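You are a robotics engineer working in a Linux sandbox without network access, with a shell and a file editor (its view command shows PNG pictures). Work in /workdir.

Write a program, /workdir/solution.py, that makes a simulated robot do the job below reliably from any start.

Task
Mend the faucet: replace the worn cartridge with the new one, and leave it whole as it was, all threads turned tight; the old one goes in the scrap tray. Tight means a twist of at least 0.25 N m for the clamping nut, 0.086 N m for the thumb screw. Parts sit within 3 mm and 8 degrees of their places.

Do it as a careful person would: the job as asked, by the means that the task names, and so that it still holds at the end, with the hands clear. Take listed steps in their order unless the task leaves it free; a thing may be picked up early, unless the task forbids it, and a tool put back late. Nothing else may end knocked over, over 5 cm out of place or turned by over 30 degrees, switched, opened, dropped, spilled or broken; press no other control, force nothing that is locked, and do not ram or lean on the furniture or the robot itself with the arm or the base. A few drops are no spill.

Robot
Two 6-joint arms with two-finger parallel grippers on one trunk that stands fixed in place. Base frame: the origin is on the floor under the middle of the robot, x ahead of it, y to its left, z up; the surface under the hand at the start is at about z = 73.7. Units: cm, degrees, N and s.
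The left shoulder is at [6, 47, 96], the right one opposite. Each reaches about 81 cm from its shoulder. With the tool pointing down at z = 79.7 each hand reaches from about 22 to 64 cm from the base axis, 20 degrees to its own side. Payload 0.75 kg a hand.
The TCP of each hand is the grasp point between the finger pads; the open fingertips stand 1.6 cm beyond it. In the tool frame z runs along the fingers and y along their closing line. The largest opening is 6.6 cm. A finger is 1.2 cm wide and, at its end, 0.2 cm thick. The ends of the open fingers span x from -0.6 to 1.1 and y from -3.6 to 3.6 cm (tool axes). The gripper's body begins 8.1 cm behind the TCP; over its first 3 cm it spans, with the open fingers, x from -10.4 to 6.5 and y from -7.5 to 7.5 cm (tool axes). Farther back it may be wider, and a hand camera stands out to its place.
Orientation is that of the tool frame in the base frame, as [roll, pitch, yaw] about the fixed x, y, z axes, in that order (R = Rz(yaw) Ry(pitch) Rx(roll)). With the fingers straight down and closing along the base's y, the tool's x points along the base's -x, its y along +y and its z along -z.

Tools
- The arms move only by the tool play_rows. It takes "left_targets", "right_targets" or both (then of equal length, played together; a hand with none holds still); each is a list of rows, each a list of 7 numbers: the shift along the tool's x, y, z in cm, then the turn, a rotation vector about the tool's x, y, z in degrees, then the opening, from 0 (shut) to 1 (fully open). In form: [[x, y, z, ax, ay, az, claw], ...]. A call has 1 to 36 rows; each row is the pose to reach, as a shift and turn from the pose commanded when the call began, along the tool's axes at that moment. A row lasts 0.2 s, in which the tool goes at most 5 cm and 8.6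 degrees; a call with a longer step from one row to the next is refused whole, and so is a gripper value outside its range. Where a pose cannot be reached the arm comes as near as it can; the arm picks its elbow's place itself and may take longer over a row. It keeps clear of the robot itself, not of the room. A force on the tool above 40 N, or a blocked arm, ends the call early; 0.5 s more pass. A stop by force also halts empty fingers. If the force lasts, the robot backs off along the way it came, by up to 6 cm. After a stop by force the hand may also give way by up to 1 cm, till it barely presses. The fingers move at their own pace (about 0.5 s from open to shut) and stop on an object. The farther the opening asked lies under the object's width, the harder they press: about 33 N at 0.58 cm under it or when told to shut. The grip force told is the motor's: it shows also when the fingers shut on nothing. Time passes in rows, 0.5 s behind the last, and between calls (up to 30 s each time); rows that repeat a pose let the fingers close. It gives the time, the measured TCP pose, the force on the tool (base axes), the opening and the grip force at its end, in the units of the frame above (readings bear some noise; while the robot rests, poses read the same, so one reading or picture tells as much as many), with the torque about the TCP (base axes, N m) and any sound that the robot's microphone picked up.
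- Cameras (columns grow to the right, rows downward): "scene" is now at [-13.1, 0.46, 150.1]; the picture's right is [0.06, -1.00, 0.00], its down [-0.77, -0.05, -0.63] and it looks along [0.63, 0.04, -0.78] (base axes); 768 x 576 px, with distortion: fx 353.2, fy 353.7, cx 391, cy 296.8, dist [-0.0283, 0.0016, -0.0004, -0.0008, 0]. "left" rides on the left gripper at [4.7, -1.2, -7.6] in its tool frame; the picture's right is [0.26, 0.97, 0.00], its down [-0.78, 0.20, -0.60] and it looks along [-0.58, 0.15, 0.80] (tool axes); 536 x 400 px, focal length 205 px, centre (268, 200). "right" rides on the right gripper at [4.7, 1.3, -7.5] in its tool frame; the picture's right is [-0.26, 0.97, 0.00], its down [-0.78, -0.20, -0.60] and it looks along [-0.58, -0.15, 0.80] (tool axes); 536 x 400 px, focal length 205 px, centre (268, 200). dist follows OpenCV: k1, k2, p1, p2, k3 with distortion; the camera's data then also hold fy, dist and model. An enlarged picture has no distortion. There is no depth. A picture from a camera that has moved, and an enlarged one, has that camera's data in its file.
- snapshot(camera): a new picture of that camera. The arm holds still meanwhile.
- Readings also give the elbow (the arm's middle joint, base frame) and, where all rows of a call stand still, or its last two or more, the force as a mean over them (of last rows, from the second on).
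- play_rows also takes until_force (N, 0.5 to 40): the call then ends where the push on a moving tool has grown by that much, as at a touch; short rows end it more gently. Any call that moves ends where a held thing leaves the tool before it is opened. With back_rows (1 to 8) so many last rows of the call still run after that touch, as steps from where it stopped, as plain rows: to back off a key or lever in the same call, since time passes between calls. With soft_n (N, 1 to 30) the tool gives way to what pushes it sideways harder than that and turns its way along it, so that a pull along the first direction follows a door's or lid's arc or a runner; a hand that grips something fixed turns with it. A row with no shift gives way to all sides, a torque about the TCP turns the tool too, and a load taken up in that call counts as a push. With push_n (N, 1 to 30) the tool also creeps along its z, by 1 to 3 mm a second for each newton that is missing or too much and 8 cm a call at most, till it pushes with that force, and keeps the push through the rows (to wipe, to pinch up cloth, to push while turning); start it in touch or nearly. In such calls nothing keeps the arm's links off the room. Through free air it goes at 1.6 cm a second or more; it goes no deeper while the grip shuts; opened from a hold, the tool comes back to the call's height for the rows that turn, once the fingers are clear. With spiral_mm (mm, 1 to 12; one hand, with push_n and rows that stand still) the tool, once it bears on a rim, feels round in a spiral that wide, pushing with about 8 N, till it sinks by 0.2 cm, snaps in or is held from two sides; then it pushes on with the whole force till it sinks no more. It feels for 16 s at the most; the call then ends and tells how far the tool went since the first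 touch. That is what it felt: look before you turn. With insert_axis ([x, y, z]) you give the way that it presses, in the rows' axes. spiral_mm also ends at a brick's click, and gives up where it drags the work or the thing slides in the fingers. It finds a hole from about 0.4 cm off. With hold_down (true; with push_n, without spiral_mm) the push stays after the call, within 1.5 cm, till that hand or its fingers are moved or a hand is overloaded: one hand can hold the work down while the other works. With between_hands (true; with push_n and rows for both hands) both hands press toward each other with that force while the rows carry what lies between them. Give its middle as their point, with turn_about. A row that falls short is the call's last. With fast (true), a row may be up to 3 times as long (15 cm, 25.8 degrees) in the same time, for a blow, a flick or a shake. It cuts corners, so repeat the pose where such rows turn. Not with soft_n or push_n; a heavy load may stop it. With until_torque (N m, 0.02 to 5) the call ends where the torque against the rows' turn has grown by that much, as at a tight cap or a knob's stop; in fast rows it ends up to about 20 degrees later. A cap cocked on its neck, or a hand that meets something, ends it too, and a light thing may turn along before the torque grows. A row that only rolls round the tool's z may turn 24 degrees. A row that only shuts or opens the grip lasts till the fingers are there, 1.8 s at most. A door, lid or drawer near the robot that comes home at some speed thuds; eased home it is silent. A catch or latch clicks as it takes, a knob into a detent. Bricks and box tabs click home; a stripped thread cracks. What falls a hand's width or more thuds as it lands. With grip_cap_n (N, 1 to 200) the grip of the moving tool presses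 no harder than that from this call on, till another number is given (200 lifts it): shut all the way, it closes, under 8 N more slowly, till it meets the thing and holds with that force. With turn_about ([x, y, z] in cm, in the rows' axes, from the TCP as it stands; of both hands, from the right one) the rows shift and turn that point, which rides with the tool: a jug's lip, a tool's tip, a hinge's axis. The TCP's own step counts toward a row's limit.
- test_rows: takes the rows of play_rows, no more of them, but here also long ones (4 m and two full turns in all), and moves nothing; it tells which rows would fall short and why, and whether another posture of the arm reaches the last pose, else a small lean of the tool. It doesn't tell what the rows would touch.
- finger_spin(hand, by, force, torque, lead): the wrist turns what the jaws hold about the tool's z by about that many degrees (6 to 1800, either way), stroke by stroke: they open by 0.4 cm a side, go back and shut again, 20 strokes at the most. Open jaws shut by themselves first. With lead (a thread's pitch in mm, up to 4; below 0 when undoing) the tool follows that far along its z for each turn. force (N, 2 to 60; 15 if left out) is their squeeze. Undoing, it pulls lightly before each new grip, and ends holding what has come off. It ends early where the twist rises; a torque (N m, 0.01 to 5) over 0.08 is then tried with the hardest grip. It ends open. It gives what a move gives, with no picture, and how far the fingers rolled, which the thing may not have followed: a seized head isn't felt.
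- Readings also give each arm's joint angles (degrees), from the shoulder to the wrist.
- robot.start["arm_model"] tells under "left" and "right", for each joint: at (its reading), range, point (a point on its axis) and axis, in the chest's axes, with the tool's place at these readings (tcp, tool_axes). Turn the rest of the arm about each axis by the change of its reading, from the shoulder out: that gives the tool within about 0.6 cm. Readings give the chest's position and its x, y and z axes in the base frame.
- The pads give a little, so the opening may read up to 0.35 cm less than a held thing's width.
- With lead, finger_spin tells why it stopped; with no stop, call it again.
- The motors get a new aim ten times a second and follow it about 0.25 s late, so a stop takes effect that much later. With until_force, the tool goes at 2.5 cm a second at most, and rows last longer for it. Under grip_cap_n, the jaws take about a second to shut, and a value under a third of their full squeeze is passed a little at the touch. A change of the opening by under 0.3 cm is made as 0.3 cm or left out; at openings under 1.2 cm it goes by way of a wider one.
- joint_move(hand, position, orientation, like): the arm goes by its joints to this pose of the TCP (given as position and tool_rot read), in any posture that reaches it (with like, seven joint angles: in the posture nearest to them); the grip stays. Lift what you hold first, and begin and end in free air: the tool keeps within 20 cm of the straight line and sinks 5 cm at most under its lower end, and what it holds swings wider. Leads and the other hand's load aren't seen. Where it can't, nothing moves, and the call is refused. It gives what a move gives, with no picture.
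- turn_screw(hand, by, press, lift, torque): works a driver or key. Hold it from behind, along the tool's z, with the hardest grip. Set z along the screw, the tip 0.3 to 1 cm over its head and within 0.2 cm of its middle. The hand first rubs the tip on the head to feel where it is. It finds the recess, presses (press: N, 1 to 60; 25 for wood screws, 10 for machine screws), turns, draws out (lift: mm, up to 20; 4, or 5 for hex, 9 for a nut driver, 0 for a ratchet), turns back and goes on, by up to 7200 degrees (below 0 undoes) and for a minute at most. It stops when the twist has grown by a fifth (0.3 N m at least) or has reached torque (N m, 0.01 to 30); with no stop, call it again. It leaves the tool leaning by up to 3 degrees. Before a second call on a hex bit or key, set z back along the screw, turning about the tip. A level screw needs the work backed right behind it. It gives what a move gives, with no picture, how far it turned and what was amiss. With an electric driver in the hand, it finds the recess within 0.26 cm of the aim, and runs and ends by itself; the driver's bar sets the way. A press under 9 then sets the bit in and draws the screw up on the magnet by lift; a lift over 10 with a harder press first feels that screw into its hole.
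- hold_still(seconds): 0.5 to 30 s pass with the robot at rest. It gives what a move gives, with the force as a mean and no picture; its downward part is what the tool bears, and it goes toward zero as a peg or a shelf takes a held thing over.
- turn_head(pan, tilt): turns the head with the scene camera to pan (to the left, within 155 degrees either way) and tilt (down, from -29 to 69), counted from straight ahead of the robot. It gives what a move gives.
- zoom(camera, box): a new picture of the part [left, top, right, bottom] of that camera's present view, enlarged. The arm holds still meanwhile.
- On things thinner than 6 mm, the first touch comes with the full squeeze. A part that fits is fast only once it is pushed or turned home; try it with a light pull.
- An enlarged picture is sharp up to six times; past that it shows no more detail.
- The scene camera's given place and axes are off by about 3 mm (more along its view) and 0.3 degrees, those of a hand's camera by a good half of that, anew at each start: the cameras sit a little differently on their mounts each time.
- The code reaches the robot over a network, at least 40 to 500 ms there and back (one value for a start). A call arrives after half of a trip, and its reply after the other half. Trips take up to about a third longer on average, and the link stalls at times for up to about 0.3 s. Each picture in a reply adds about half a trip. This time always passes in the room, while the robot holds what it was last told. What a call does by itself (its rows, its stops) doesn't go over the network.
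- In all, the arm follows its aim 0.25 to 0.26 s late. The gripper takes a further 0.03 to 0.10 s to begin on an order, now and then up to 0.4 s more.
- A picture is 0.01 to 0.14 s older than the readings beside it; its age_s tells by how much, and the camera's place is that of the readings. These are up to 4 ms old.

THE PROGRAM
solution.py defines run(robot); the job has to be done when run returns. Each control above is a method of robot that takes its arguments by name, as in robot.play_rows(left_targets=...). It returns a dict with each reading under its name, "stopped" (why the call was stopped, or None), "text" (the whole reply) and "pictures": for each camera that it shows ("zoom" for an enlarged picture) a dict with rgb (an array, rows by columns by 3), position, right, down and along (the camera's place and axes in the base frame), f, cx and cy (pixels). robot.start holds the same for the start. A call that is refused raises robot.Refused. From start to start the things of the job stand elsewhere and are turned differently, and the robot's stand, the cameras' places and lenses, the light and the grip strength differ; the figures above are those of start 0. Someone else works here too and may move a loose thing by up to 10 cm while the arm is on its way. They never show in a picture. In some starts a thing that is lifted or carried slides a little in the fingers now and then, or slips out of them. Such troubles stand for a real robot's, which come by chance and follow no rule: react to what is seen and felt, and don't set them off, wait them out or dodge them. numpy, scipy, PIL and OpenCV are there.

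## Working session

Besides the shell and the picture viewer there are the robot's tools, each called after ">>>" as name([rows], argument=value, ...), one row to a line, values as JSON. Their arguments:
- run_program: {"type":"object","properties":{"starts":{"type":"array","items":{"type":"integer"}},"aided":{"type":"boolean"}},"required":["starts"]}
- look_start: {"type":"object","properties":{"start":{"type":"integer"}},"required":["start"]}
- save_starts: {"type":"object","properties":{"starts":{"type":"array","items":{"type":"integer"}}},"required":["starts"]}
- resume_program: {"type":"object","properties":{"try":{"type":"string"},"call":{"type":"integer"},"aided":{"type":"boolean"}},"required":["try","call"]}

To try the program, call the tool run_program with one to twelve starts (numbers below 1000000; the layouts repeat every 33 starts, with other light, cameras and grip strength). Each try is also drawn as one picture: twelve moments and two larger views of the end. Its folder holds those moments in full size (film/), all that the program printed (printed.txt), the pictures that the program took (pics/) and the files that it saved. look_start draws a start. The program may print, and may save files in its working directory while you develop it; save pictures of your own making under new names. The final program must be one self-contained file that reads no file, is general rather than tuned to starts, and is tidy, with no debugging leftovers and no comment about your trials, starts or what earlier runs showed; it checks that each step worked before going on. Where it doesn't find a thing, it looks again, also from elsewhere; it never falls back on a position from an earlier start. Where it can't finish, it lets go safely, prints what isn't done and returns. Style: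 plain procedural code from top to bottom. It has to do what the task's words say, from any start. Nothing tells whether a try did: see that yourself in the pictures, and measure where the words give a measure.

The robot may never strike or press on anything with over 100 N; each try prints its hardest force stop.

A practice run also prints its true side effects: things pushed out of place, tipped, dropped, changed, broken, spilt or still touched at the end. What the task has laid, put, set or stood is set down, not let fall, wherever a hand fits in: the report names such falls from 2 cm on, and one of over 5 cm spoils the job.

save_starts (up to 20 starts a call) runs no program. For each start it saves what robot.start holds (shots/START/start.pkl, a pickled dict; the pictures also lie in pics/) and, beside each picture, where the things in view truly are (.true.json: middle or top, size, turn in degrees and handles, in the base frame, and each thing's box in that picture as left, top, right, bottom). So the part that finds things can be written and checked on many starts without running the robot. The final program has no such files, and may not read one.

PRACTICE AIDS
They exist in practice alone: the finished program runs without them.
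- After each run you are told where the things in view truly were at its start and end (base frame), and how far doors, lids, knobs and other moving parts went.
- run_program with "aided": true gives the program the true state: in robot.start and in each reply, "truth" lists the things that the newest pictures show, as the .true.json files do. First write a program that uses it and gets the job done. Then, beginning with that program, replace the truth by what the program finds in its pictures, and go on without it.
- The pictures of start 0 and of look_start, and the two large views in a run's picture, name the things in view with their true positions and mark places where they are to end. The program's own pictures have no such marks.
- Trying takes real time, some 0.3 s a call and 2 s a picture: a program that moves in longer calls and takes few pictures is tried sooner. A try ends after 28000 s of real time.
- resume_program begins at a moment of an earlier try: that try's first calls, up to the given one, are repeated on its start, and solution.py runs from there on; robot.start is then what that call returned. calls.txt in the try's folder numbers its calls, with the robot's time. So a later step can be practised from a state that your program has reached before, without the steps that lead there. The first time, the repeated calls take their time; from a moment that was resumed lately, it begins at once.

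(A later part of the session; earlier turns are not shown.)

View /workdir/tmp/a.png

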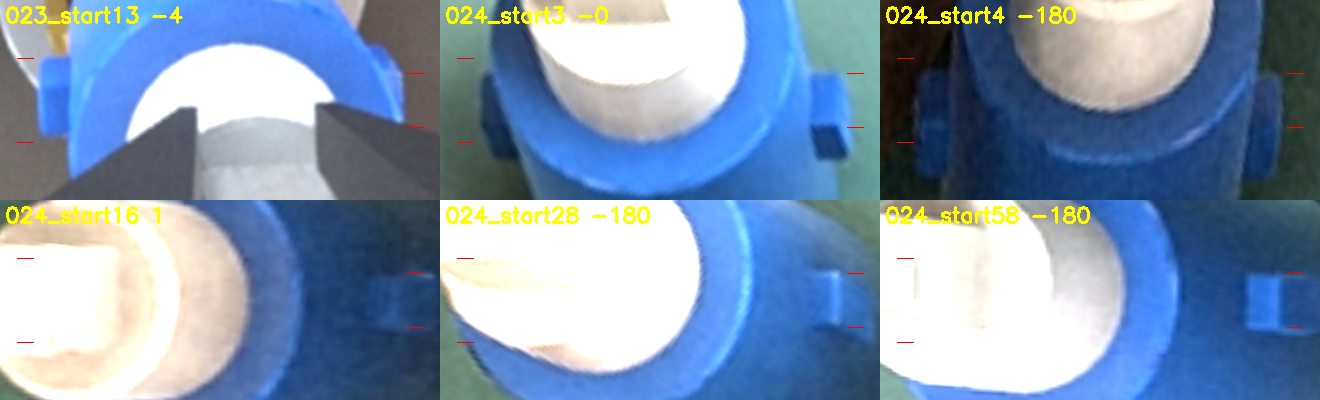

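```bash
cd /workdir && wc -l src/*.py dev/*.py && cat src/a_geom.py src/b_shapes.py
```

```text
   112 src/a_geom.py
    56 src/b_shapes.py
   162 src/c_fit.py
   156 src/d_arm.py
    93 src/e_look.py
   203 src/f_find.py
   197 src/g_plan.py
   216 src/h_steps.py
   127 src/i_job.py
    18 dev/a5.py
    22 dev/a6.py
    20 dev/all.py
    61 dev/ba.py
     7 dev/common.py
    20 dev/dl.py
    23 dev/e1.py
    23 dev/e2.py
    49 dev/e3.py
    53 dev/e4.py
    14 dev/e5.py
    18 dev/e6.py
    24 dev/e7.py
    12 dev/fits.py
    21 dev/kin.py
    63 dev/lib0.py
    20 dev/m1.py
    17 dev/maps.py
    11 dev/mk.py
    43 dev/models.py
    18 dev/mont.py
    56 dev/sim.py
    14 dev/sub.py
    18 dev/t1.py
    15 dev/truth.py
    16 dev/v1.py
    56 dev/wrap.py
    33 dev/x1.py
    12 dev/x10.py
    43 dev/x2.py
    12 dev/x3.py
    17 dev/x4.py
    37 dev/x5.py
    28 dev/x6.py
    13 dev/x7.py
    11 dev/x8.py
    11 dev/x9.py
  2271 total
from functools import lru_cache
from types import SimpleNamespace

import cv2
import numpy as np
from scipy import ndimage
from scipy.optimize import least_squares
from scipy.spatial import ConvexHull, KDTree
from scipy.spatial.transform import Rotation

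UP = np.array([0.0, 0.0, 1.0])


class Mishap(Exception):
    """A step went wrong in a way that another try may mend."""


class Stuck(Exception):
    """The job can't go on."""


# ---------------------------------------------------------------- geometry (cm, degrees; a pose is a 4 x 4 matrix)

def turn(vector):
    return cv2.Rodrigues(np.radians(np.asarray(vector, float)))[0]


def turn_of(matrix):
    return Rotation.from_matrix(matrix[:3, :3]).as_rotvec(degrees=True)


def frame(place=(0, 0, 0), axes=np.eye(3)):
    pose = np.eye(4)
    pose[:3, :3], pose[:3, 3] = axes, place
    return pose


def upright(place, yaw=0.0):
    return frame(place, turn([0, 0, yaw]))


def inverse(pose):
    return frame(-pose[:3, :3].T @ pose[:3, 3], pose[:3, :3].T)


def apply(pose, points):
    return np.asarray(points, float) @ pose[:3, :3].T + pose[:3, 3]


def raised(pose, height):
    return frame(UP * height) @ pose


def turned(pose, vector, centre):
    return frame(centre, turn(vector)) @ frame(-np.asarray(centre)) @ pose


def yaw_of(pose):
    return float(np.degrees(np.arctan2(pose[1, 0], pose[0, 0])))


def tilt_of(pose):
    return float(np.degrees(np.arccos(np.clip(pose[2, 2], -1, 1))))


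def wrap(angle, period=360.0):
    return (angle + period / 2) % period - period / 2


def length(vector):
    return float(np.linalg.norm(vector))


# ---------------------------------------------------------------- shapes: convex solids with the edges that a camera sees

def segment(a, b, gap):
    a, b = np.asarray(a, float), np.asarray(b, float)
    count = max(1, int(round(length(b - a) / gap)))
    points = a + np.outer((np.arange(count) + 0.5) / count, b - a)
    return np.hstack([points, np.tile((b - a) / length(b - a), (count, 1))])


def circle(radius, z, gap, x=0.0, y=0.0):
    a = np.linspace(0, 2 * np.pi, max(10, int(2 * np.pi * radius / gap)), endpoint=False)
    return np.column_stack([x + radius * np.cos(a), y + radius * np.sin(a), z + 0 * a, -np.sin(a), np.cos(a), 0 * a])


def solid(corners, edges=(), profile=(), gap=0.2):
    corners = np.asarray(corners, float).reshape(-1, 3)
    planes = np.unique(ConvexHull(corners).equations.round(5), axis=0) if len(corners) else None
    return {"corners": corners, "planes": planes, "edges": np.vstack([np.zeros((0, 6)), *edges]), "profile": profile, "gap": gap}


def box(xs, ys, zs, gap=0.2, pose=np.eye(4)):
    corners = apply(pose, [[x, y, z] for x in xs for y in ys for z in zs])
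    return solid(corners, [segment(corners[i], corners[i | bit], gap) for i in range(8) for bit in (1, 2, 4) if not i & bit])


def lathe(profile, creases=None, gap=0.2):
    rims = profile if creases is None else [profile[i] for i in creases]
    corners = np.vstack([circle(r, z, r / 4)[:, :3] for r, z in profile])
    return solid(corners, [circle(r, z, gap) for r, z in rims], profile, gap)


def mark(radius, z, x=0.0, y=0.0, gap=0.2):
    return solid([], [circle(radius, z, gap, x, y)])


def lifted(shape, z):
    return [dict(piece, corners=piece["corners"] + UP * z, edges=piece["edges"] + [0, 0, z, 0, 0, 0],
                 planes=None if piece["planes"] is None else piece["planes"] @ frame(-UP * z),
                 profile=[(r, h + z) for r, h in piece["profile"]]) for piece in shape]


# ---------------------------------------------------------------- the things of the job
# Each frame has z up along the thing's axis. The spout and the handle point along -x, the cartridge's wide lug along -y.

STAND = [box((-7.5, 7.5), (-10, 10), (3.59, 6.13), 0.4),
         box((-9.91, 9.91), (6.02, 10), (0.1, 3.59), 0.4), box((-9.91, 9.91), (-10, -6.02), (0.1, 3.59), 0.4),
         lathe([(2.86, 6.13), (2.86, 6.655)], [1], 0.3), lathe([(2.567, 6.85), (2.567, 13.395)], [1], 0.3),
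         solid([[x, y, z - drop] for x, z in ((-2, 10.49), (-11, 10.89)) for y in (-1.58, 1.58) for drop in (0, 1.6)],
               [segment([-3, y, 9.99], [-10, y, 10.29], 0.4) for y in (-1.58, 1.58)]),
         lathe([(1.836, 13.395), (1.836, 14.56)]), mark(1.545, 14.56)]
HANDLE_SECTION = [(-0.915, 0.3), (0.915, 0.3), (-0.6, 0), (0.6, 0), (-0.6, 0.6), (0.6, 0.6)]
CARTRIDGE = [lathe([(1.51, 0), (1.51, 3.17)]), lathe([(1.0, 3.17), (1.0, 4.29)]),
             box((-0.49, 0.49), (-0.49, 0.49), (4.29, 6.6), 0.12), mark(0.21, 6.6),
             box((-0.42, 0.42), (-1.83, -1.3), (1.245, 1.98), 0.12), box((-0.27, 0.27), (1.3, 1.83), (1.245, 1.98), 0.12)]
SHAPE = {
    "worn cartridge": CARTRIDGE,
    "new cartridge": CARTRIDGE,
    "nut": [lathe([(2.228, 0), (2.228, 2.357), (2.1, 2.484)], [0, 2]), mark(1.106, 2.484)],
    "dome": [lathe([(2.562, 0)] + [(1.579 + 0.983 * np.cos(a), 2.627 + 0.983 * np.sin(a)) for a in np.linspace(0, np.pi / 2, 10)], [0]),
             mark(1.232, 3.61)],
    "lever": [lathe([(1.964, 0), (1.964, 2.19), (1.749, 2.406)]),
              mark(0.18, 2.406, -1.21, 0.605), mark(0.18, 2.406, -1.21, -0.605), mark(0.25, 2.406),
              solid([[x, y, z - drop] for x, z in ((-1.7, 1.89), (-8.47, 3.05)) for y, drop in HANDLE_SECTION],
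                    [segment([-1.7, y, 1.89 - drop], [-8.47, y, 3.05 - drop], 0.3) for y, drop in HANDLE_SECTION[:4]])],
    "screw": [lathe([(0.88, 0), (0.88, 1.237), (0.805, 1.313)], [0, 2], 0.12), lathe([(0.2, -1.2), (0.2, 0)], [0])],
}
SEAT = {"worn cartridge": 12.6, "new cartridge": 12.6, "nut": 13.71, "dome": 13.4, "lever": 17.25, "screw": 19.66}
LYING = [(90, roll) for roll in (0, 40, 140, 180, 220, 320)]
RESTS = {"worn cartridge": [(0, 0), *LYING], "new cartridge": [(0, 0), *LYING],  # ways to rest: tipped about y, rolled about the axis
         "nut": [(0, 0), (90, 0), (180, 0)], "dome": [(0, 0), (90, 0), (180, 0)], "screw": [(90, 0), (180, 0)],
         "lever": [(0, 0), (-20, 0), (184, 0), (90, 97), (90, -97)]}
TRAY = [box((-6.5, 6.5), (-5, 5), (0, 0.4), 1), box((-6.5, 6.5), (-5, -4.7), (0, 2.8)), box((-6.5, 6.5), (4.7, 5), (0, 2.8)),
        box((-6.5, -6.2), (-5, 5), (0, 2.8)), box((6.2, 6.5), (-5, 5), (0, 2.8))]
LEAFLET = [solid([[z * 0.51 + x, y, z] for x in (0, 0.1) for y in np.linspace(-21, 21, 22) for z in np.linspace(0, 26.5, 16)],
                 [box((0, 0.1), (-21, 21), (0, 29.7), 1, frame(axes=turn([0, 27, 0])))["edges"]])]
PLINTH = [box((8, 19), (-60, 60), (80, 83), 0.5)]  # the robot's own, in the base frame


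def faucet_shape(parts):
    return STAND + [piece for name in parts for piece in lifted(SHAPE[name], SEAT[name])]


def finger_shape(width):
    blade = [(x, y, 1.65) for x in (-0.65, 0.68) for y in (-0.03, 0.3)] + [(x, y, -4.3) for x in (-2.1, 2.1) for y in (-0.03, 3)]
    root = [(x, y, z) for x in (-3, 3) for y in (0.6, 3.2) for z in (-4.3, -8)]
    return [solid([[x, side * (width / 2 + y), z] for x, y, z in corners]) for corners in (blade, root) for side in (-1, 1)]


@lru_cache
def hand_shape(width):
    return finger_shape(width) + [box((-10.9, 7), (-8, 8), (-22, -7.6)), box((3, 7), (-3.2, 3.2), (-10, -6.3))]


def points_of(shape, pose):
    return apply(pose, np.vstack([np.vstack([piece["corners"], piece["edges"][::3, :3]]) for piece in shape]))
```

```bash
cd /workdir && cat src/c_fit.py src/d_arm.py
```

```text
# ---------------------------------------------------------------- fitting shapes to pictures

def camera_pose(picture):
    axes = np.column_stack([picture["right"], picture["down"], picture["along"]])
    return frame(picture["position"], Rotation.from_matrix(axes).as_matrix())


def project(picture, points):
    return points[..., :2] / np.maximum(points[..., 2:], 0.5) * picture["f"] + [picture["cx"], picture["cy"]]


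def tones(picture, blur):
    """The picture on a log scale, where contrast doesn't depend on the light."""
    if ("tones", blur) not in picture:
        picture["tones", blur] = np.log(cv2.GaussianBlur(np.asarray(picture["rgb"], np.float32), (0, 0), blur) + 25)
    return picture["tones", blur]


def sample(image, pixels):
    flat = np.asarray(pixels, np.float32).reshape(-1, 2)
    padded = np.resize(flat, (len(flat) // 1000 + 1, 1000, 2))
    values = cv2.remap(image, padded, None, cv2.INTER_LINEAR, borderMode=cv2.BORDER_REPLICATE)
    return values.reshape(-1, *image.shape[2:])[:len(flat)].reshape(*pixels.shape[:-1], *image.shape[2:])


def hidden(points, bodies):
    """Which of these points lie behind or in the bodies, given as (shape, pose); all in the camera's frame."""
    result = np.zeros(len(points), bool)
    for shape, pose in bodies:
        back = inverse(pose)
        eye, rays = back[:3, 3], points @ back[:3, :3].T
        for piece in shape:
            if piece["planes"] is not None:
                normals = piece["planes"][:, :3]
                rate = rays @ normals.T + 1e-12
                crossing = -(normals @ eye + piece["planes"][:, 3] + 0.02) / rate
                enters = np.where(rate < 0, crossing, 0).max(axis=1)
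                leaves = np.where(rate > 0, crossing, 1).min(axis=1)
                result |= np.maximum(enters, 0) < np.minimum(leaves, 1)
    return result


def outline(picture, shape, pose, covers=()):
    """The visible points on a shape's edges and silhouettes, each with its tangent, in the shape's frame."""
    eye = inverse(pose)[:3, 3]
    edges = []
    for piece in shape:
        edges.append(piece["edges"])
        for (r0, z0), (r1, z1) in zip(piece["profile"], piece["profile"][1:]):
            cosine = ((z1 - z0) * r0 + (r0 - r1) * (z0 - eye[2])) / ((z1 - z0) * np.hypot(*eye[:2]) + 1e-9)
            if abs(cosine) < 1:
                for a in np.arctan2(eye[1], eye[0]) + np.arccos(cosine) * np.array([-1, 1]):
                    c, s = np.cos(a), np.sin(a)
                    edges.append(segment([r0 * c, r0 * s, z0], [r1 * c, r1 * s, z1], piece["gap"]))
    edges = np.vstack(edges)
    points = apply(pose, edges[:, :3])
    pixels = project(picture, points)
    inside = (points[:, 2] > 1) & (pixels > 3).all(axis=1) & (pixels < np.array(picture["rgb"].shape[1::-1]) - 4).all(axis=1)
    return edges[inside & ~hidden(points, [(shape, pose), *covers])]


def edge_pixels(picture, edges, pose):
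    pixels = project(picture, apply(pose, edges[:, :3]))
    along = project(picture, apply(pose, edges[:, :3] + 0.01 * edges[:, 3:])) - pixels
    along /= np.linalg.norm(along, axis=1, keepdims=True) + 1e-12
    return pixels - 0.5, along[:, ::-1] * [1, -1]


def edge_candidates(picture, pixels, normals, reach):
    """Where along each normal the picture has an edge (pixels), and how clear it is (0 to 1)."""
    steps = np.arange(-reach - 2, reach + 3)
    lines = pixels[:, None] + normals[:, None] * steps[None, :, None]
    aside = (normals[:, ::-1] * [1, -1])[:, None]
    colours = np.exp(np.mean([sample(tones(picture, 0.8), lines + k * aside) for k in (-3, -1.5, 0, 1.5, 3)], axis=0))
    slope = np.linalg.norm(colours[:, 2:] - colours[:, :-2], axis=2)
    before, here, after = slope[:, :-2], slope[:, 1:-1], slope[:, 2:]
    peak = (here > before) & (here >= after)
    offsets = steps[2:-2] + np.where(peak, 0.5 * (before - after) / np.minimum(before - 2 * here + after, -1e-6), 0)
    contrast = (here / colours[:, 2:-2].mean(axis=2)) ** 2
    return offsets, np.where(peak, contrast / (contrast + 0.12 ** 2), 0)


def fit(picture, shape, pose, slack, covers=(), reach=8.0, pivot=(0, 0, 0), prior=None):
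    """Refine a shape's pose in the camera's frame by its edges.

    slack tells how far the pose may lie from the prior: shifts along and turns about the shape's axes at the pivot.
    Gives the pose and the share of the visible edges that the picture bears out.
    """
    prior = pose if prior is None else prior
    centre = frame(pivot)
    stiffness = 1 / np.r_[slack[:3], np.radians(slack[3:])] ** 2
    support = 0.0
    for width in np.geomspace(max(reach / 2, 1.0), 1.0, 5):
        edges = outline(picture, shape, pose, covers)
        if len(edges) < 12:
            return pose, 0.0
        anchors, normals = edge_pixels(picture, edges, pose)
        offsets, clarity = edge_candidates(picture, anchors, normals, int(2.5 * width + 1))
        rows = np.arange(len(edges))
        for _ in range(4):
            points = apply(pose, edges[:, :3])
            gaps = offsets - ((project(picture, points) - 0.5 - anchors) * normals).sum(axis=1)[:, None]
            likely = clarity * np.exp(-0.5 * (gaps / width) ** 2)
            best = likely.argmax(axis=1)
            gap, support = gaps[rows, best], float(likely[rows, best].mean())
            weight = likely[rows, best] / (2 * width) ** 2
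            pull = np.column_stack([normals, -(normals * points[:, :2]).sum(axis=1) / points[:, 2]]) * picture["f"] / points[:, 2:]
            pull = pull @ pose[:3, :3]
            jacobian = np.hstack([pull, np.cross(edges[:, :3] - pivot, pull)])
            away = inverse(prior @ centre) @ pose @ centre
            away = np.r_[away[:3, 3], np.radians(turn_of(away))]
            step = np.linalg.solve(jacobian.T * weight @ jacobian + np.diag(stiffness), jacobian.T @ (weight * gap) - stiffness * away)
            pose = pose @ centre @ frame(step[:3], turn(np.degrees(step[3:]))) @ inverse(centre)
    return pose, support


def edge_map(picture, blur):
    """How clear an edge each pixel has, for each of eight directions of its normal."""
    if ("edges", blur) not in picture:
        image = tones(picture, blur)
        dx, dy = (cv2.Sobel(image, cv2.CV_32F, i, 1 - i) * blur / 4 for i in (1, 0))
        xx, xy, yy = (dx * dx).sum(axis=2), (dx * dy).sum(axis=2), (dy * dy).sum(axis=2)
        layers = []
        for a in np.arange(8) * np.pi / 8:
            power = np.maximum((xx - yy) * np.float32(np.cos(2 * a)) + xy * np.float32(2 * np.sin(2 * a)), 0)
            layers.append(np.pad((power / (xx + yy + 0.1 ** 2))[1:-1, 1:-1] ** 2, 1))
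        picture["edges", blur] = np.array(layers)
    return picture["edges", blur]


def slide(picture, shape, poses, span, covers=(), blur=2.0):
    """Slide each pose's outline up to span pixels over the picture; gives (score, pose at its best place), best first."""
    layers = edge_map(picture, blur)
    shifts = np.arange(-int(span / blur), int(span / blur) + 1) * int(blur)
    found = []
    for pose in poses:
        edges = outline(picture, shape, pose, covers)
        if len(edges) < 12:
            continue
        pixels, normals = edge_pixels(picture, edges[::1 + len(edges) // 250], pose)
        layer = np.round(np.arctan2(normals[:, 1], normals[:, 0]) * 8 / np.pi).astype(int) % 8
        columns = np.clip(np.round(pixels[:, :1]).astype(int) + shifts, 0, layers.shape[2] - 1)
        rows = np.clip(np.round(pixels[:, 1:]).astype(int) + shifts, 0, layers.shape[1] - 1)
        scores = layers[layer[:, None, None], rows[:, :, None], columns[:, None, :]].mean(axis=0)
        row, column = np.unravel_index(scores.argmax(), scores.shape)
        middle = pixels.mean(axis=0) - [picture["cx"], picture["cy"]]
        a, b = np.r_[middle, picture["f"]], np.r_[middle + shifts[[column, row]], picture["f"]]
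        axis = np.cross(a, b)
        swing = turn(axis / (length(axis) + 1e-9) * np.degrees(np.arctan2(length(axis), a @ b)))
        found.append((float(scores.max()), frame(axes=swing) @ pose))
    return sorted(found, key=lambda item: -item[0])


def search(picture, shape, poses, span, slack, covers=(), pivot=(0, 0, 0), keep=3):
    """The best fit near any of these poses, and its support."""
    fits = []
    for _, pose in slide(picture, shape, poses, span, covers)[:keep]:
        rough = fit(picture, shape, pose, slack, covers, 6, pivot)[0]
        fits.append(fit(picture, shape, rough, slack, covers, 3, pivot, pose))
    return max(fits, key=lambda item: item[1], default=(poses[0], 0.0))


# ---------------------------------------------------------------- the arms
# arm.aim is the commanded pose and arm.angles are the joints as read. arm.errors tell how the arm truly differs:
# six joint offsets, a shift of its foot, and a shift and turn of its camera. All other poses are true ones.

FULL_WIDTH = 6.6
FLANGE = turn([0, 90, 0])
STIFFNESS = np.array([75.0, 460, 400, 18, 65, 18])  # N cm per degree


def chain(arm, angles):
    """The tool's pose at these joint angles, and each joint's axis and place."""
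    axes, place, joints = np.eye(3), arm.shoulder, []
    for angle, axis, link in zip(angles, (2, 1, 1, 0, 1, 0), (0, arm.links[0], arm.links[1], 0, 0, arm.links[2])):
        joints.append((axes[:, axis], place))
        axes = axes @ turn(np.eye(3)[axis] * angle)
        place = place + axes[:, 0] * link
    return frame(place, axes @ FLANGE), joints


def leverage(arm, angles):
    """How far the tool rises for a radian of each joint."""
    tool, joints = chain(arm, angles)
    return np.array([np.cross(axis, tool[:3, 3] - place)[2] for axis, place in joints])


def joint_angles(arm, pose):
    upper, fore, hand = arm.links
    wrist = pose[:3, 3] - hand * pose[:3, 2] - arm.shoulder
    elbow = np.arccos(np.clip((wrist @ wrist - upper ** 2 - fore ** 2) / (2 * upper * fore), -1, 1))
    lift = np.arctan2(wrist[2], np.hypot(*wrist[:2])) + np.arctan2(fore * np.sin(elbow), upper + fore * np.cos(elbow))
    heading = np.arctan2(wrist[1], wrist[0])
    rest = turn([0, np.degrees(lift - elbow), 0]) @ turn([0, 0, -np.degrees(heading)]) @ pose[:3, :3] @ FLANGE.T
    return np.degrees([heading, -lift, elbow, np.arctan2(rest[1, 0], -rest[2, 0]),
                       np.arccos(np.clip(rest[0, 0], -1, 1)), np.arctan2(rest[0, 1], rest[0, 2])])


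def make_arm(robot, side):
    model = robot.start["arm_model"][side]
    chest = frame(robot.start["chest position"], np.transpose(robot.start["chest axes"]))
    corners = apply(chest, [model["point"][1], model["point"][3], model["point"][5], model["tcp"]])
    arm = SimpleNamespace(robot=robot, side=side, shoulder=corners[0], links=np.linalg.norm(np.diff(corners, axis=0), axis=1),
                          errors=np.zeros(15), sightings=[], opening=FULL_WIDTH, aim=None, held=None, hold=None,
                          view=robot.start["pictures"][side],
                          lag=np.array([[-0.2, -1.65, -0.8, -0.12, -0.2, -0.3], [0.15, -0.3, 0.0, 0.12, 0.15, 0.2]]))
    note(arm, robot.start)
    tool, joints = chain(arm, arm.angles)
    arm.camera = arm.mount = inverse(tool) @ camera_pose(robot.start["pictures"][side])
    arm.limits = np.array([sorted(angle + np.sign(axis @ chest[:3, :3] @ model["axis"][j]) * (np.array(model["range"][j]) - model["at"][j]))
                           for j, angle, (axis, _) in zip((0, 1, 3, 4, 5, 6), arm.angles, joints)]).T
    return arm


def note(arm, reply):
    axes = Rotation.from_euler("xyz", reply[arm.side + "_tool_rot"], degrees=True).as_matrix()
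    arm.angles = joint_angles(arm, frame(reply[arm.side + "_position"], axes))
    arm.width, arm.torque = reply[arm.side + "_grip_width"], np.array(reply[arm.side + "_torque"])
    arm.posture = list(reply[arm.side + "_joint angles"])
    return reply


def true_pose(arm, angles, errors):
    return frame(errors[6:9]) @ chain(arm, angles + errors[:6])[0]


def tool_pose(arm):
    return true_pose(arm, arm.angles, arm.errors)


def angles_for(arm, pose):
    return joint_angles(arm, frame(-arm.errors[6:9]) @ pose) - arm.errors[:6]


def reaches(arm, pose):
    angles = angles_for(arm, pose)
    return angles[2] > 24 and angles[4] > 20 and (angles > arm.limits[0] + 4).all() and (angles < arm.limits[1] - 4).all()


def heading_to(arm, place):
    return float(np.degrees(np.arctan2(place[1] - arm.shoulder[1], place[0] - arm.shoulder[0])))


def pointing_down(place, yaw=0.0, lean=0.0):
    """The tool facing along yaw with its camera behind it, and its fingers swung forward from the vertical by lean."""
    return frame(place, turn([0, 0, yaw]) @ turn([0, 180 - lean, 0]))


def swing_to(arm, pose):
    """Go by the joints, after which the commanded pose is known."""
    arm.aim = chain(arm, angles_for(arm, pose) + arm.lag.mean(axis=0))[0]
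    note(arm, arm.robot.joint_move(hand=arm.side, position=arm.aim[:3, 3].tolist(), like=arm.posture,
                                   orientation=Rotation.from_matrix(arm.aim[:3, :3]).as_euler("xyz", degrees=True).tolist()))


def between(start, goal, step, swing):
    """Poses on the straight way to the goal, at most step cm and swing degrees apart."""
    shift, rotation = goal[:3, 3] - start[:3, 3], turn_of(inverse(start) @ goal)
    count = max(1, int(np.ceil(max(length(shift) / step, length(rotation) / swing))))
    return [frame(start[:3, 3] + shift * k / count, start[:3, :3] @ turn(rotation * k / count)) for k in range(1, count + 1)]


def play(arm, aims):
    """Command these poses one after the other; tells whether the robot let all of them run."""
    aims = [pose for a, b in zip([arm.aim] + aims, aims) for pose in between(a, b, 6, 24)]
    for first in range(0, len(aims), 36):
        steps = [inverse(arm.aim) @ pose for pose in aims[first:first + 36]]
        rows = [np.r_[step[:3, 3], turn_of(step), arm.opening / FULL_WIDTH].tolist() for step in steps]
        stopped = note(arm, arm.robot.play_rows(fast=True, **{arm.side + "_targets": rows}))["stopped"]
        arm.aim = aims[first:first + 36][-1]
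        if stopped:
            swing_to(arm, tool_pose(arm))
        if arm.held and arm.width < WIDTH[arm.held] * 0.6:
            raise Mishap(f"the {arm.held} slipped out of the fingers")
        if stopped:
            return False
    return True


def follow(arm, path, push=None):
    """Lead the tool along these poses, commanding each joint ahead by the lag that its friction and load give it.

    With push, the tool may be in touch and bears down by that many newtons; without, the lags are learnt anew at the end.
    """
    last, way, aims = arm.angles, np.zeros(6), []
    for pose in path:
        angles = angles_for(arm, pose)
        way, last = np.clip(way + (angles - last) / 0.08, -1, 1), angles
        order = angles + arm.lag.mean(axis=0) + way * (arm.lag[1] - arm.lag[0]) / 2
        if push:
            order -= push * leverage(arm, angles) / STIFFNESS
        aims.append(chain(arm, order)[0])
    start = arm.angles  # dev
    done = play(arm, aims + aims[-1:])
    TRACE.append((arm.side, start, last, way, order, arm.angles, push, len(path), len(LOG) + BASE))  # dev
    if done and push is None:
        for j in np.flatnonzero((abs(way) == 1) & (abs(last - arm.angles) < 1.5)):
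            arm.lag[int(way[j] > 0), j] += 0.6 * (last - arm.angles)[j]
    return done


def move(arm, goal, step=3.0, push=None):
    return follow(arm, between(tool_pose(arm), goal, step, 10), push)


def settle(arm, goal, within=0.08):
    for _ in range(7):
        miss = (tool_pose(arm) - goal)[:3, 3] * [1, 1, 0.5]
        if length(miss) < within and length(turn_of(inverse(goal) @ tool_pose(arm))) < 0.8:
            return
        move(arm, goal, 1.0)


def set_grip(arm, opening, force=200):
    arm.opening = opening
    note(arm, arm.robot.play_rows(grip_cap_n=force, **{arm.side + "_targets": [[0, 0, 0, 0, 0, 0, opening / FULL_WIDTH]] * 2}))
```

```bash
cd /workdir && cat src/e_look.py src/f_find.py
```

```text
# ---------------------------------------------------------------- looking with a hand's camera

ERROR_SIZES = np.array([1, 0.7, 0.7, 3, 3, 2, 0.4, 0.4, 0.4, 0.2, 0.2, 0.15, 0.2, 0.2, 0.2])


def hand_picture(arm):
    return arm.robot.snapshot(camera=arm.side)["pictures"][arm.side]


def seen_from(arm, pose):
    return inverse(tool_pose(arm) @ arm.camera) @ pose


def finger_cover(arm):
    return finger_shape(arm.width), inverse(arm.camera)


def shape_of(job, name):
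    """A part's shape, with the screw where that rides in the lever."""
    return SHAPE[name] + (lifted(SHAPE["screw"], 2.41) if name == "lever" and job.screw_in_lever else [])


def hand_covers(job, arm):
    return [finger_cover(arm)] + ([(shape_of(job, arm.held), inverse(arm.camera) @ arm.hold)] if arm.held else [])


def sight(job, arm, picture=None):
    """Tell from the faucet in the hand's picture where the hand truly is, and correct the arm's errors by that."""
    picture = picture or hand_picture(arm)
    covers = hand_covers(job, arm)
    doubt = (-4, 0, 4) if len(arm.sightings) < 2 else (0,)
    guesses = [seen_from(arm, turned(job.faucet, [x, y, z], tool_pose(arm)[:3, 3])) for x in doubt for y in doubt for z in doubt]
    pose, support = search(picture, faucet_shape(job.mounted), guesses, 20, [1, 1, 1, 5, 5, 5], covers, (0, 0, 15))
    if support < 0.52:
        print("   sight failed %.2f" % support)  # dev
        return False
    arm.sightings.append((arm.angles, pose @ frame(UP * 17)))

    def misses(errors):
        camera, result = frame(errors[9:12], turn(errors[12:])) @ arm.mount, [errors / ERROR_SIZES / 2]
        for angles, seen in arm.sightings:
            gap = inverse(raised(job.faucet, 17)) @ true_pose(arm, angles, errors) @ camera @ seen
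            result.append(np.r_[gap[:3, 3] / 0.08, turn_of(gap) / 0.4] * 15 / length(seen[:3, 3]))
        return np.hstack(result)

    before = misses(arm.errors)[-6:] * [.08, .08, .08, .4, .4, .4]  # dev
    arm.errors = least_squares(misses, arm.errors, loss="soft_l1", x_scale=ERROR_SIZES, max_nfev=25, ftol=1e-4).x
    arm.camera = frame(arm.errors[9:12], turn(arm.errors[12:])) @ arm.mount
    print("   sight %.2f" % support, before, misses(arm.errors)[-6:] * [.08, .08, .08, .4, .4, .4])  # dev
    return True


def close_up(robot, camera, view, points, margin):
    """An enlarged picture of these points, given in the frame of a camera whose whole picture is like view."""
    pixels, size = project(view, points), np.array(view["rgb"].shape[1::-1])
    half = size * np.clip(((np.ptp(pixels, axis=0) + 2 * margin) / size).max(), 1 / 6, 1) / 2
    middle = np.clip((pixels.min(axis=0) + pixels.max(axis=0)) / 2, half, size - half)
    return robot.zoom(camera=camera, box=np.round(np.r_[middle - half, middle + half]).astype(int).tolist())["pictures"]["zoom"]


def hand_close_up(arm, shape, pose, margin):
    return close_up(arm.robot, arm.side, arm.view, points_of(shape, pose), margin)


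def check_hold(job, arm):
    """Measure anew how the held part lies in the fingers; tells whether it was seen there."""
    shape, centre = shape_of(job, arm.held), apply(inverse(arm.hold), [0, 0, 1])
    guesses = [inverse(arm.camera) @ turned(arm.hold, [0, a, 0], [0, 0, 1]) for a in (0, -6, 6, -12, 12)]
    slack = np.sqrt(np.square([[0.3, 0.15, 0.3], [1.5, 5, 3]]) @ arm.hold[:3, :3] ** 2).ravel()
    covers = [finger_cover(arm), (STAND, seen_from(arm, job.faucet))]
    picture = hand_close_up(arm, shape, guesses[0], 35)
    pose, support = search(picture, shape, guesses, 24, slack, covers, centre)
    print("   hold %s %.2f" % (arm.held, support), (arm.camera @ pose)[:3, 3], "change", (arm.camera @ pose - arm.hold)[:3, 3], turn_of(arm.camera @ pose @ inverse(arm.hold)))  # dev
    keep(picture, shape, pose, covers, "hold %.2f" % support)  # dev
    if support > 0.4:
        arm.hold = arm.camera @ pose
    return support > 0.4


def look_at_loose(job, arm, name, span):
    """Measure anew where a part stands on the table; tells whether it was seen near its known place."""
    turns = (0, -10, 10) if name not in ROUND else (0,)
    shape, guesses = shape_of(job, name), [seen_from(arm, job.loose[name] @ upright(0, a)) for a in turns]
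    picture = hand_close_up(arm, shape, guesses[0], 40)
    pose, support = search(picture, shape, guesses, span, [1, 1, 0.5, 1.5, 1.5, 10], [finger_cover(arm)], (0, 0, TIP[name] + 1), 2)
    keep(picture, shape, pose, [finger_cover(arm)], "loose %.2f" % support)  # dev
    pose = tool_pose(arm) @ arm.camera @ pose
    print("   loose %s %.2f" % (name, support), pose[:3, 3], "change", (pose - job.loose[name])[:3, 3], turn_of(pose @ inverse(job.loose[name])))  # dev
    if support > 0.4:
        job.loose[name] = upright(apply(pose, UP * (TIP[name] + 1)) - UP * (TIP[name] + 1), yaw_of(pose))
    return support > 0.4


# ---------------------------------------------------------------- finding things on the table

ROUGH_LEVEL = 73.7
CELL = 0.5
GRID = np.dstack([*np.meshgrid(np.arange(12, 80, CELL), np.arange(-70, 80, CELL), indexing="ij"), np.zeros((136, 300))])


def at_places(cells, places):
    return sample(cells.astype(np.float32), ((places - GRID[0, 0]) / CELL)[..., 1::-1])


def pan_to(place):
    return float(np.degrees(np.arctan2(place[1], place[0] + 15)))


def scene_view(job, pan):
    """A view is a picture with its camera's name and pose, and the whole picture that it was cut from."""
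    job.robot.turn_head(pan=pan, tilt=55)
    whole = job.robot.snapshot(camera="scene")["pictures"]["scene"]
    field = apply(upright(whole["position"] * [1, 1, 0], pan), [[x, y, ROUGH_LEVEL] for x in (35, 85) for y in (-50, 50)])
    picture = close_up(job.robot, "scene", whole, apply(inverse(camera_pose(whole)), field), 0)
    return SimpleNamespace(name="scene", picture=picture, camera=camera_pose(picture), whole=whole)


def hand_view(arm):
    picture = hand_picture(arm)
    return SimpleNamespace(name=arm.side, picture=picture, camera=tool_pose(arm) @ arm.camera, whole=picture)


def known_things(job):
    things = [(PLINTH, np.eye(4)), (faucet_shape(job.mounted), job.faucet), (TRAY, job.tray), (LEAFLET, job.leaflet)]
    return [thing for thing in things if thing[1] is not None] + [(shape_of(job, name), pose) for name, pose in job.loose.items()]


def covers_in(job, view):
    covers = [(shape, inverse(view.camera) @ pose) for shape, pose in known_things(job)]
    return covers + (hand_covers(job, job.arms[view.name]) if view.name in job.arms else [])


def top_view(view, level, covers):
    """The log colour that the view shows at each cell of the grid on this level, and whether it sees that cell."""
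    rgb = np.asarray(view.picture["rgb"], np.float32)
    clear = np.pad(np.ones(np.array(rgb.shape[:2]) - 2, np.uint8), 1)
    for shape, pose in covers:
        for piece in shape:
            corners = apply(pose, np.vstack([piece["corners"], piece["edges"][:, :3]]))
            if (corners[:, 2] > 0).sum() > 2:
                cv2.fillConvexPoly(clear, cv2.convexHull(project(view.picture, corners[corners[:, 2] > 0]).astype(np.int32)), 0)
    points = apply(inverse(view.camera), GRID + UP * level)
    pixels = project(view.picture, points) - 0.5
    seen = (sample(cv2.erode(clear, np.ones((5, 5))), pixels) > 0) & (points[..., 2] > 3)
    return np.log(sample(cv2.GaussianBlur(rgb, (0, 0), 1.2), pixels) + 5), seen


def hues_against(colours, background):
    """Redness and blueness of each cell, against the usual hue of the background cells."""
    hues = colours[..., ::2] - colours[..., 1:2]
    return hues - np.median(hues[background], axis=0) if background.any() else hues * 0


def rectangles(vote, half, count):
    """The best places for a rectangle with positive votes within it and negative ones round it, as (score, pose)."""
    offsets = np.dstack(np.meshgrid(*[np.arange(-30, 31) * CELL] * 2, indexing="ij"))
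    scores = []
    for yaw in range(0, 180, 5):
        outside = (abs(offsets @ turn([0, 0, yaw])[:2, :2]) - half).max(axis=2)
        inner, border = (cv2.filter2D(vote.astype(np.float32), -1, mask / (outside < 0).sum()) for mask in (outside < 0, abs(outside - 0.8) < 0.8))
        scores.append(np.where(inner > 0.18, inner - border, 0))
    yaws, scores = np.argmax(scores, axis=0) * 5, np.max(scores, axis=0)
    peaks = np.argwhere((scores == ndimage.maximum_filter(scores, 21)) & (scores > 0.25))
    return sorted([(scores[i, j], upright(GRID[i, j], yaws[i, j])) for i, j in peaks], key=lambda item: -item[0])[:count]


def slab_places(job, view):
    """Places where something like the stand's dark slab lies on the green table."""
    colours, seen = top_view(view, ROUGH_LEVEL + 5.5, covers_in(job, view))
    green = seen & (colours[..., 1] - colours[..., 0] > 0.1) & (colours[..., 1] - colours[..., 2] > -0.12) & (np.linalg.norm(GRID, axis=2) < 60)
    if not green.any():
        return []
    redness, shade = hues_against(colours, green)[..., 0], colours[..., 1] - np.median(colours[green][:, 1])
    slab = (abs(redness - 0.43) < 0.24) & (abs(shade + 0.55) < 0.65)
    return [raised(pose, ROUGH_LEVEL) for _, pose in rectangles(seen * np.where(slab, 1, np.where(redness < 0.15, -1, -0.3)), (8, 10.3), 6)]


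def find_faucet(job, view):
    shape, back = faucet_shape(job.mounted), inverse(view.camera)
    for rough in slab_places(job, view):
        picture = close_up(job.robot, view.name, view.whole, points_of(shape, back @ rough), 22)
        fits = []
        for side in (0, 90, 180, 270):
            guesses = [back @ rough @ upright(UP * height, side + yaw) for height in (-1, 1) for yaw in range(-22, 23, 2)]
            fits.append(search(picture, shape, guesses, 80, [3, 3, 3, 0.3, 0.3, 5], [(PLINTH, back)], (0, 0, 8), 2))
        pose, support = max(fits, key=lambda item: item[1])
        keep(picture, shape, pose, [], "faucet %.2f" % support); print("faucet", np.array([f[1] for f in fits]))  # dev
        if support > 0.45:
            pose = view.camera @ pose
            return upright(apply(pose, UP * 8) - UP * 8, yaw_of(pose))
    return None


def on_level(view, pose, point, level):
    """A pose moved along the line of sight till this point of it lies on the level."""
    ray = point - view.camera[:3, 3]
    return frame(ray * (level - point[2]) / ray[2]) @ pose


def find_leaflet(job, view):
    faucet = inverse(view.camera) @ job.faucet
    poses = [faucet @ upright([x, y, 0], yaw) for x in (12, 20, 28) for y in range(-30, 31, 10) for yaw in range(-24, 25, 2)]
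    pose, support = search(view.picture, LEAFLET, poses, 40, [5, 5, 5, 1, 1, 3], covers_in(job, view))
    pose = view.camera @ pose
    print("leaflet %.2f" % support)  # dev
    return on_level(view, upright(pose[:3, 3], yaw_of(pose)), pose[:3, 3], job.faucet[2, 3]) if support > 0.5 else None


def map_table(job, view):
    """Where the view shows bare table, and points round whatever else lies on it."""
    colours, seen = top_view(view, job.faucet[2, 3], covers_in(job, view))
    usual = job.bare if job.bare is not None else np.linalg.norm(GRID[..., :2] - job.faucet[:2, 3], axis=2) < 28
    alike = np.linalg.norm(hues_against(colours, seen & usual), axis=2) < 0.17
    bare = ndimage.binary_opening(ndimage.median_filter(seen & alike, 3), iterations=2)
    other = ndimage.binary_opening(seen & ~bare, iterations=3)
    return bare, GRID[other & ndimage.binary_dilation(bare)] + UP * (job.faucet[2, 3] + 2.3)


def find_tray(job, view):
    colours, seen = top_view(view, job.faucet[2, 3] + 1.5, [cover for cover in covers_in(job, view) if cover[0] is not TRAY])
    red = seen & (colours[..., 0] - colours[..., 1] > 0.7) & (colours[..., 1] - colours[..., 2] < 0.35)
    table = seen & (np.linalg.norm(hues_against(colours, seen & job.bare & ~red), axis=2) < 0.2)
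    for score, pose in rectangles(1.0 * red - table, (6.7, 5.2), 1):
        print("tray %.2f" % score, pose[:2, 3], yaw_of(pose))  # dev
        return raised(pose, job.faucet[2, 3])
    return None


def odd_spots(job, view, name):
    """Places on the table, the stand and the tray where something small stands out."""
    spots, covers = [], covers_in(job, view)
    for pose, height, half in ((job.faucet, 0, None), (job.faucet, 6.13, (7.5, 10)), (job.tray, 0.4, (6.5, 5))):
        if pose is None:
            continue
        level = pose[2, 3] + height
        if half is None:
            colours, seen = top_view(view, level + 1.5, covers)
            hues = hues_against(colours, seen & job.bare)
            odd = np.linalg.norm(hues, axis=2) > 0.2
            seen &= ndimage.distance_transform_edt(~job.bare) * CELL < 8
        else:
            colours, seen = top_view(view, level + 1.0, [([piece for piece in shape if not any(piece is p for p in STAND[:3] + TRAY)], at) for shape, at in covers])
            seen &= (abs(apply(inverse(pose), GRID)[..., :2]) < np.array(half) - 0.8).all(axis=2)
            hues = hues_against(colours, seen)
            odd = colours[..., 1] - (np.median(colours[seen][:, 1]) if seen.any() else 0) > 0.4
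        mask = (seen & (hues[..., 1] > 0.3 if name == "new cartridge" else odd)).astype(np.float32)
        peaks = ndimage.gaussian_filter(mask, 2.2) - 1.3 * ndimage.gaussian_filter(mask, 7)
        spots += [(peaks[i, j], GRID[i, j] + UP * level) for i, j in np.argwhere((peaks == ndimage.maximum_filter(peaks, 9)) & (peaks > 0.07))]
    return spots


def resting_poses(name, place):
    """The poses in which a part can rest with its bulk over this place."""
    poses = []
    for tip, roll in RESTS[name]:
        for yaw in (0,) if name in ROUND and tip != 90 else range(0, 360, 15):
            pose = frame(axes=turn([0, 0, yaw]) @ turn([0, tip, 0]) @ turn([0, 0, roll]))
            poses.append(frame(place - [*apply(pose, UP * 1.5)[:2], points_of(SHAPE[name], pose)[:, 2].min()]) @ pose)
    return poses


def match_part(job, view, name, poses):
    back = inverse(view.camera)
    poses, covers = [back @ pose for pose in poses], covers_in(job, view)
    picture = close_up(job.robot, view.name, view.whole, np.vstack([points_of(SHAPE[name], pose) for pose in poses]), 20)
    pose, support = search(picture, SHAPE[name], poses, 56, [1, 1, 1, 3, 3, 8], covers, (0, 0, 1.5), 6)
    keep(picture, SHAPE[name], pose, covers, "%s %.2f" % (name, support)); print("   match", name, "%.2f" % support, (view.camera @ pose)[:3, 3])  # dev
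    return view.camera @ pose, support


def find_part(job, view, name, last_seen):
    spots = sorted(odd_spots(job, view, name), key=lambda spot: length((spot[1] - last_seen)[:2]) / 150 - spot[0])
    print("   spots", [(round(float(a), 2), b) for a, b in spots[:6]])  # dev
    for _, place in spots[:6]:
        pose, support = match_part(job, view, name, resting_poses(name, place))
        if support > 0.45:
            return pose
    return None


def seat_error(job, name):
    """By how much the head sees a part stand over its seat on the faucet and turned from it; None where it isn't seen there."""
    view = scene_view(job, pan_to(job.faucet[:3, 3]))
    faucet = inverse(view.camera) @ job.faucet
    picture = close_up(job.robot, "scene", view.whole, apply(faucet, [UP * 2, UP * 23]), 10)
    faucet = search(picture, STAND, [faucet], 24, [1, 1, 1, 0.3, 0.3, 0.5], [(faucet_shape([*job.mounted, name])[len(STAND):], faucet)], (0, 0, 10))[0]
    covers = [(faucet_shape([part for part in job.mounted if part != name]), faucet)]
    fits = [fit(picture, SHAPE[name], faucet @ upright(UP * (SEAT[name] + height), yaw), [0.05, 0.05, 0.3, 1.5, 1.5, 4], covers, 4)
            for height in np.arange(0, 3.1, 0.2) for yaw in ((-10, -5, 0, 5, 10) if name == "lever" else (0,))]
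    pose, support = max(fits, key=lambda item: item[1])
    keep(picture, SHAPE[name], pose, covers, "seat %.2f" % support)  # dev
    pose = inverse(faucet) @ pose
    print("   seat", name, "%.2f" % support, pose[:3, 3] - UP * SEAT[name], turn_of(pose), np.array([f[1] for f in fits][:16])); tr(TRUE_NAME[name])  # dev
    return (pose[2, 3] - SEAT[name], yaw_of(pose)) if support > 0.3 else None
```

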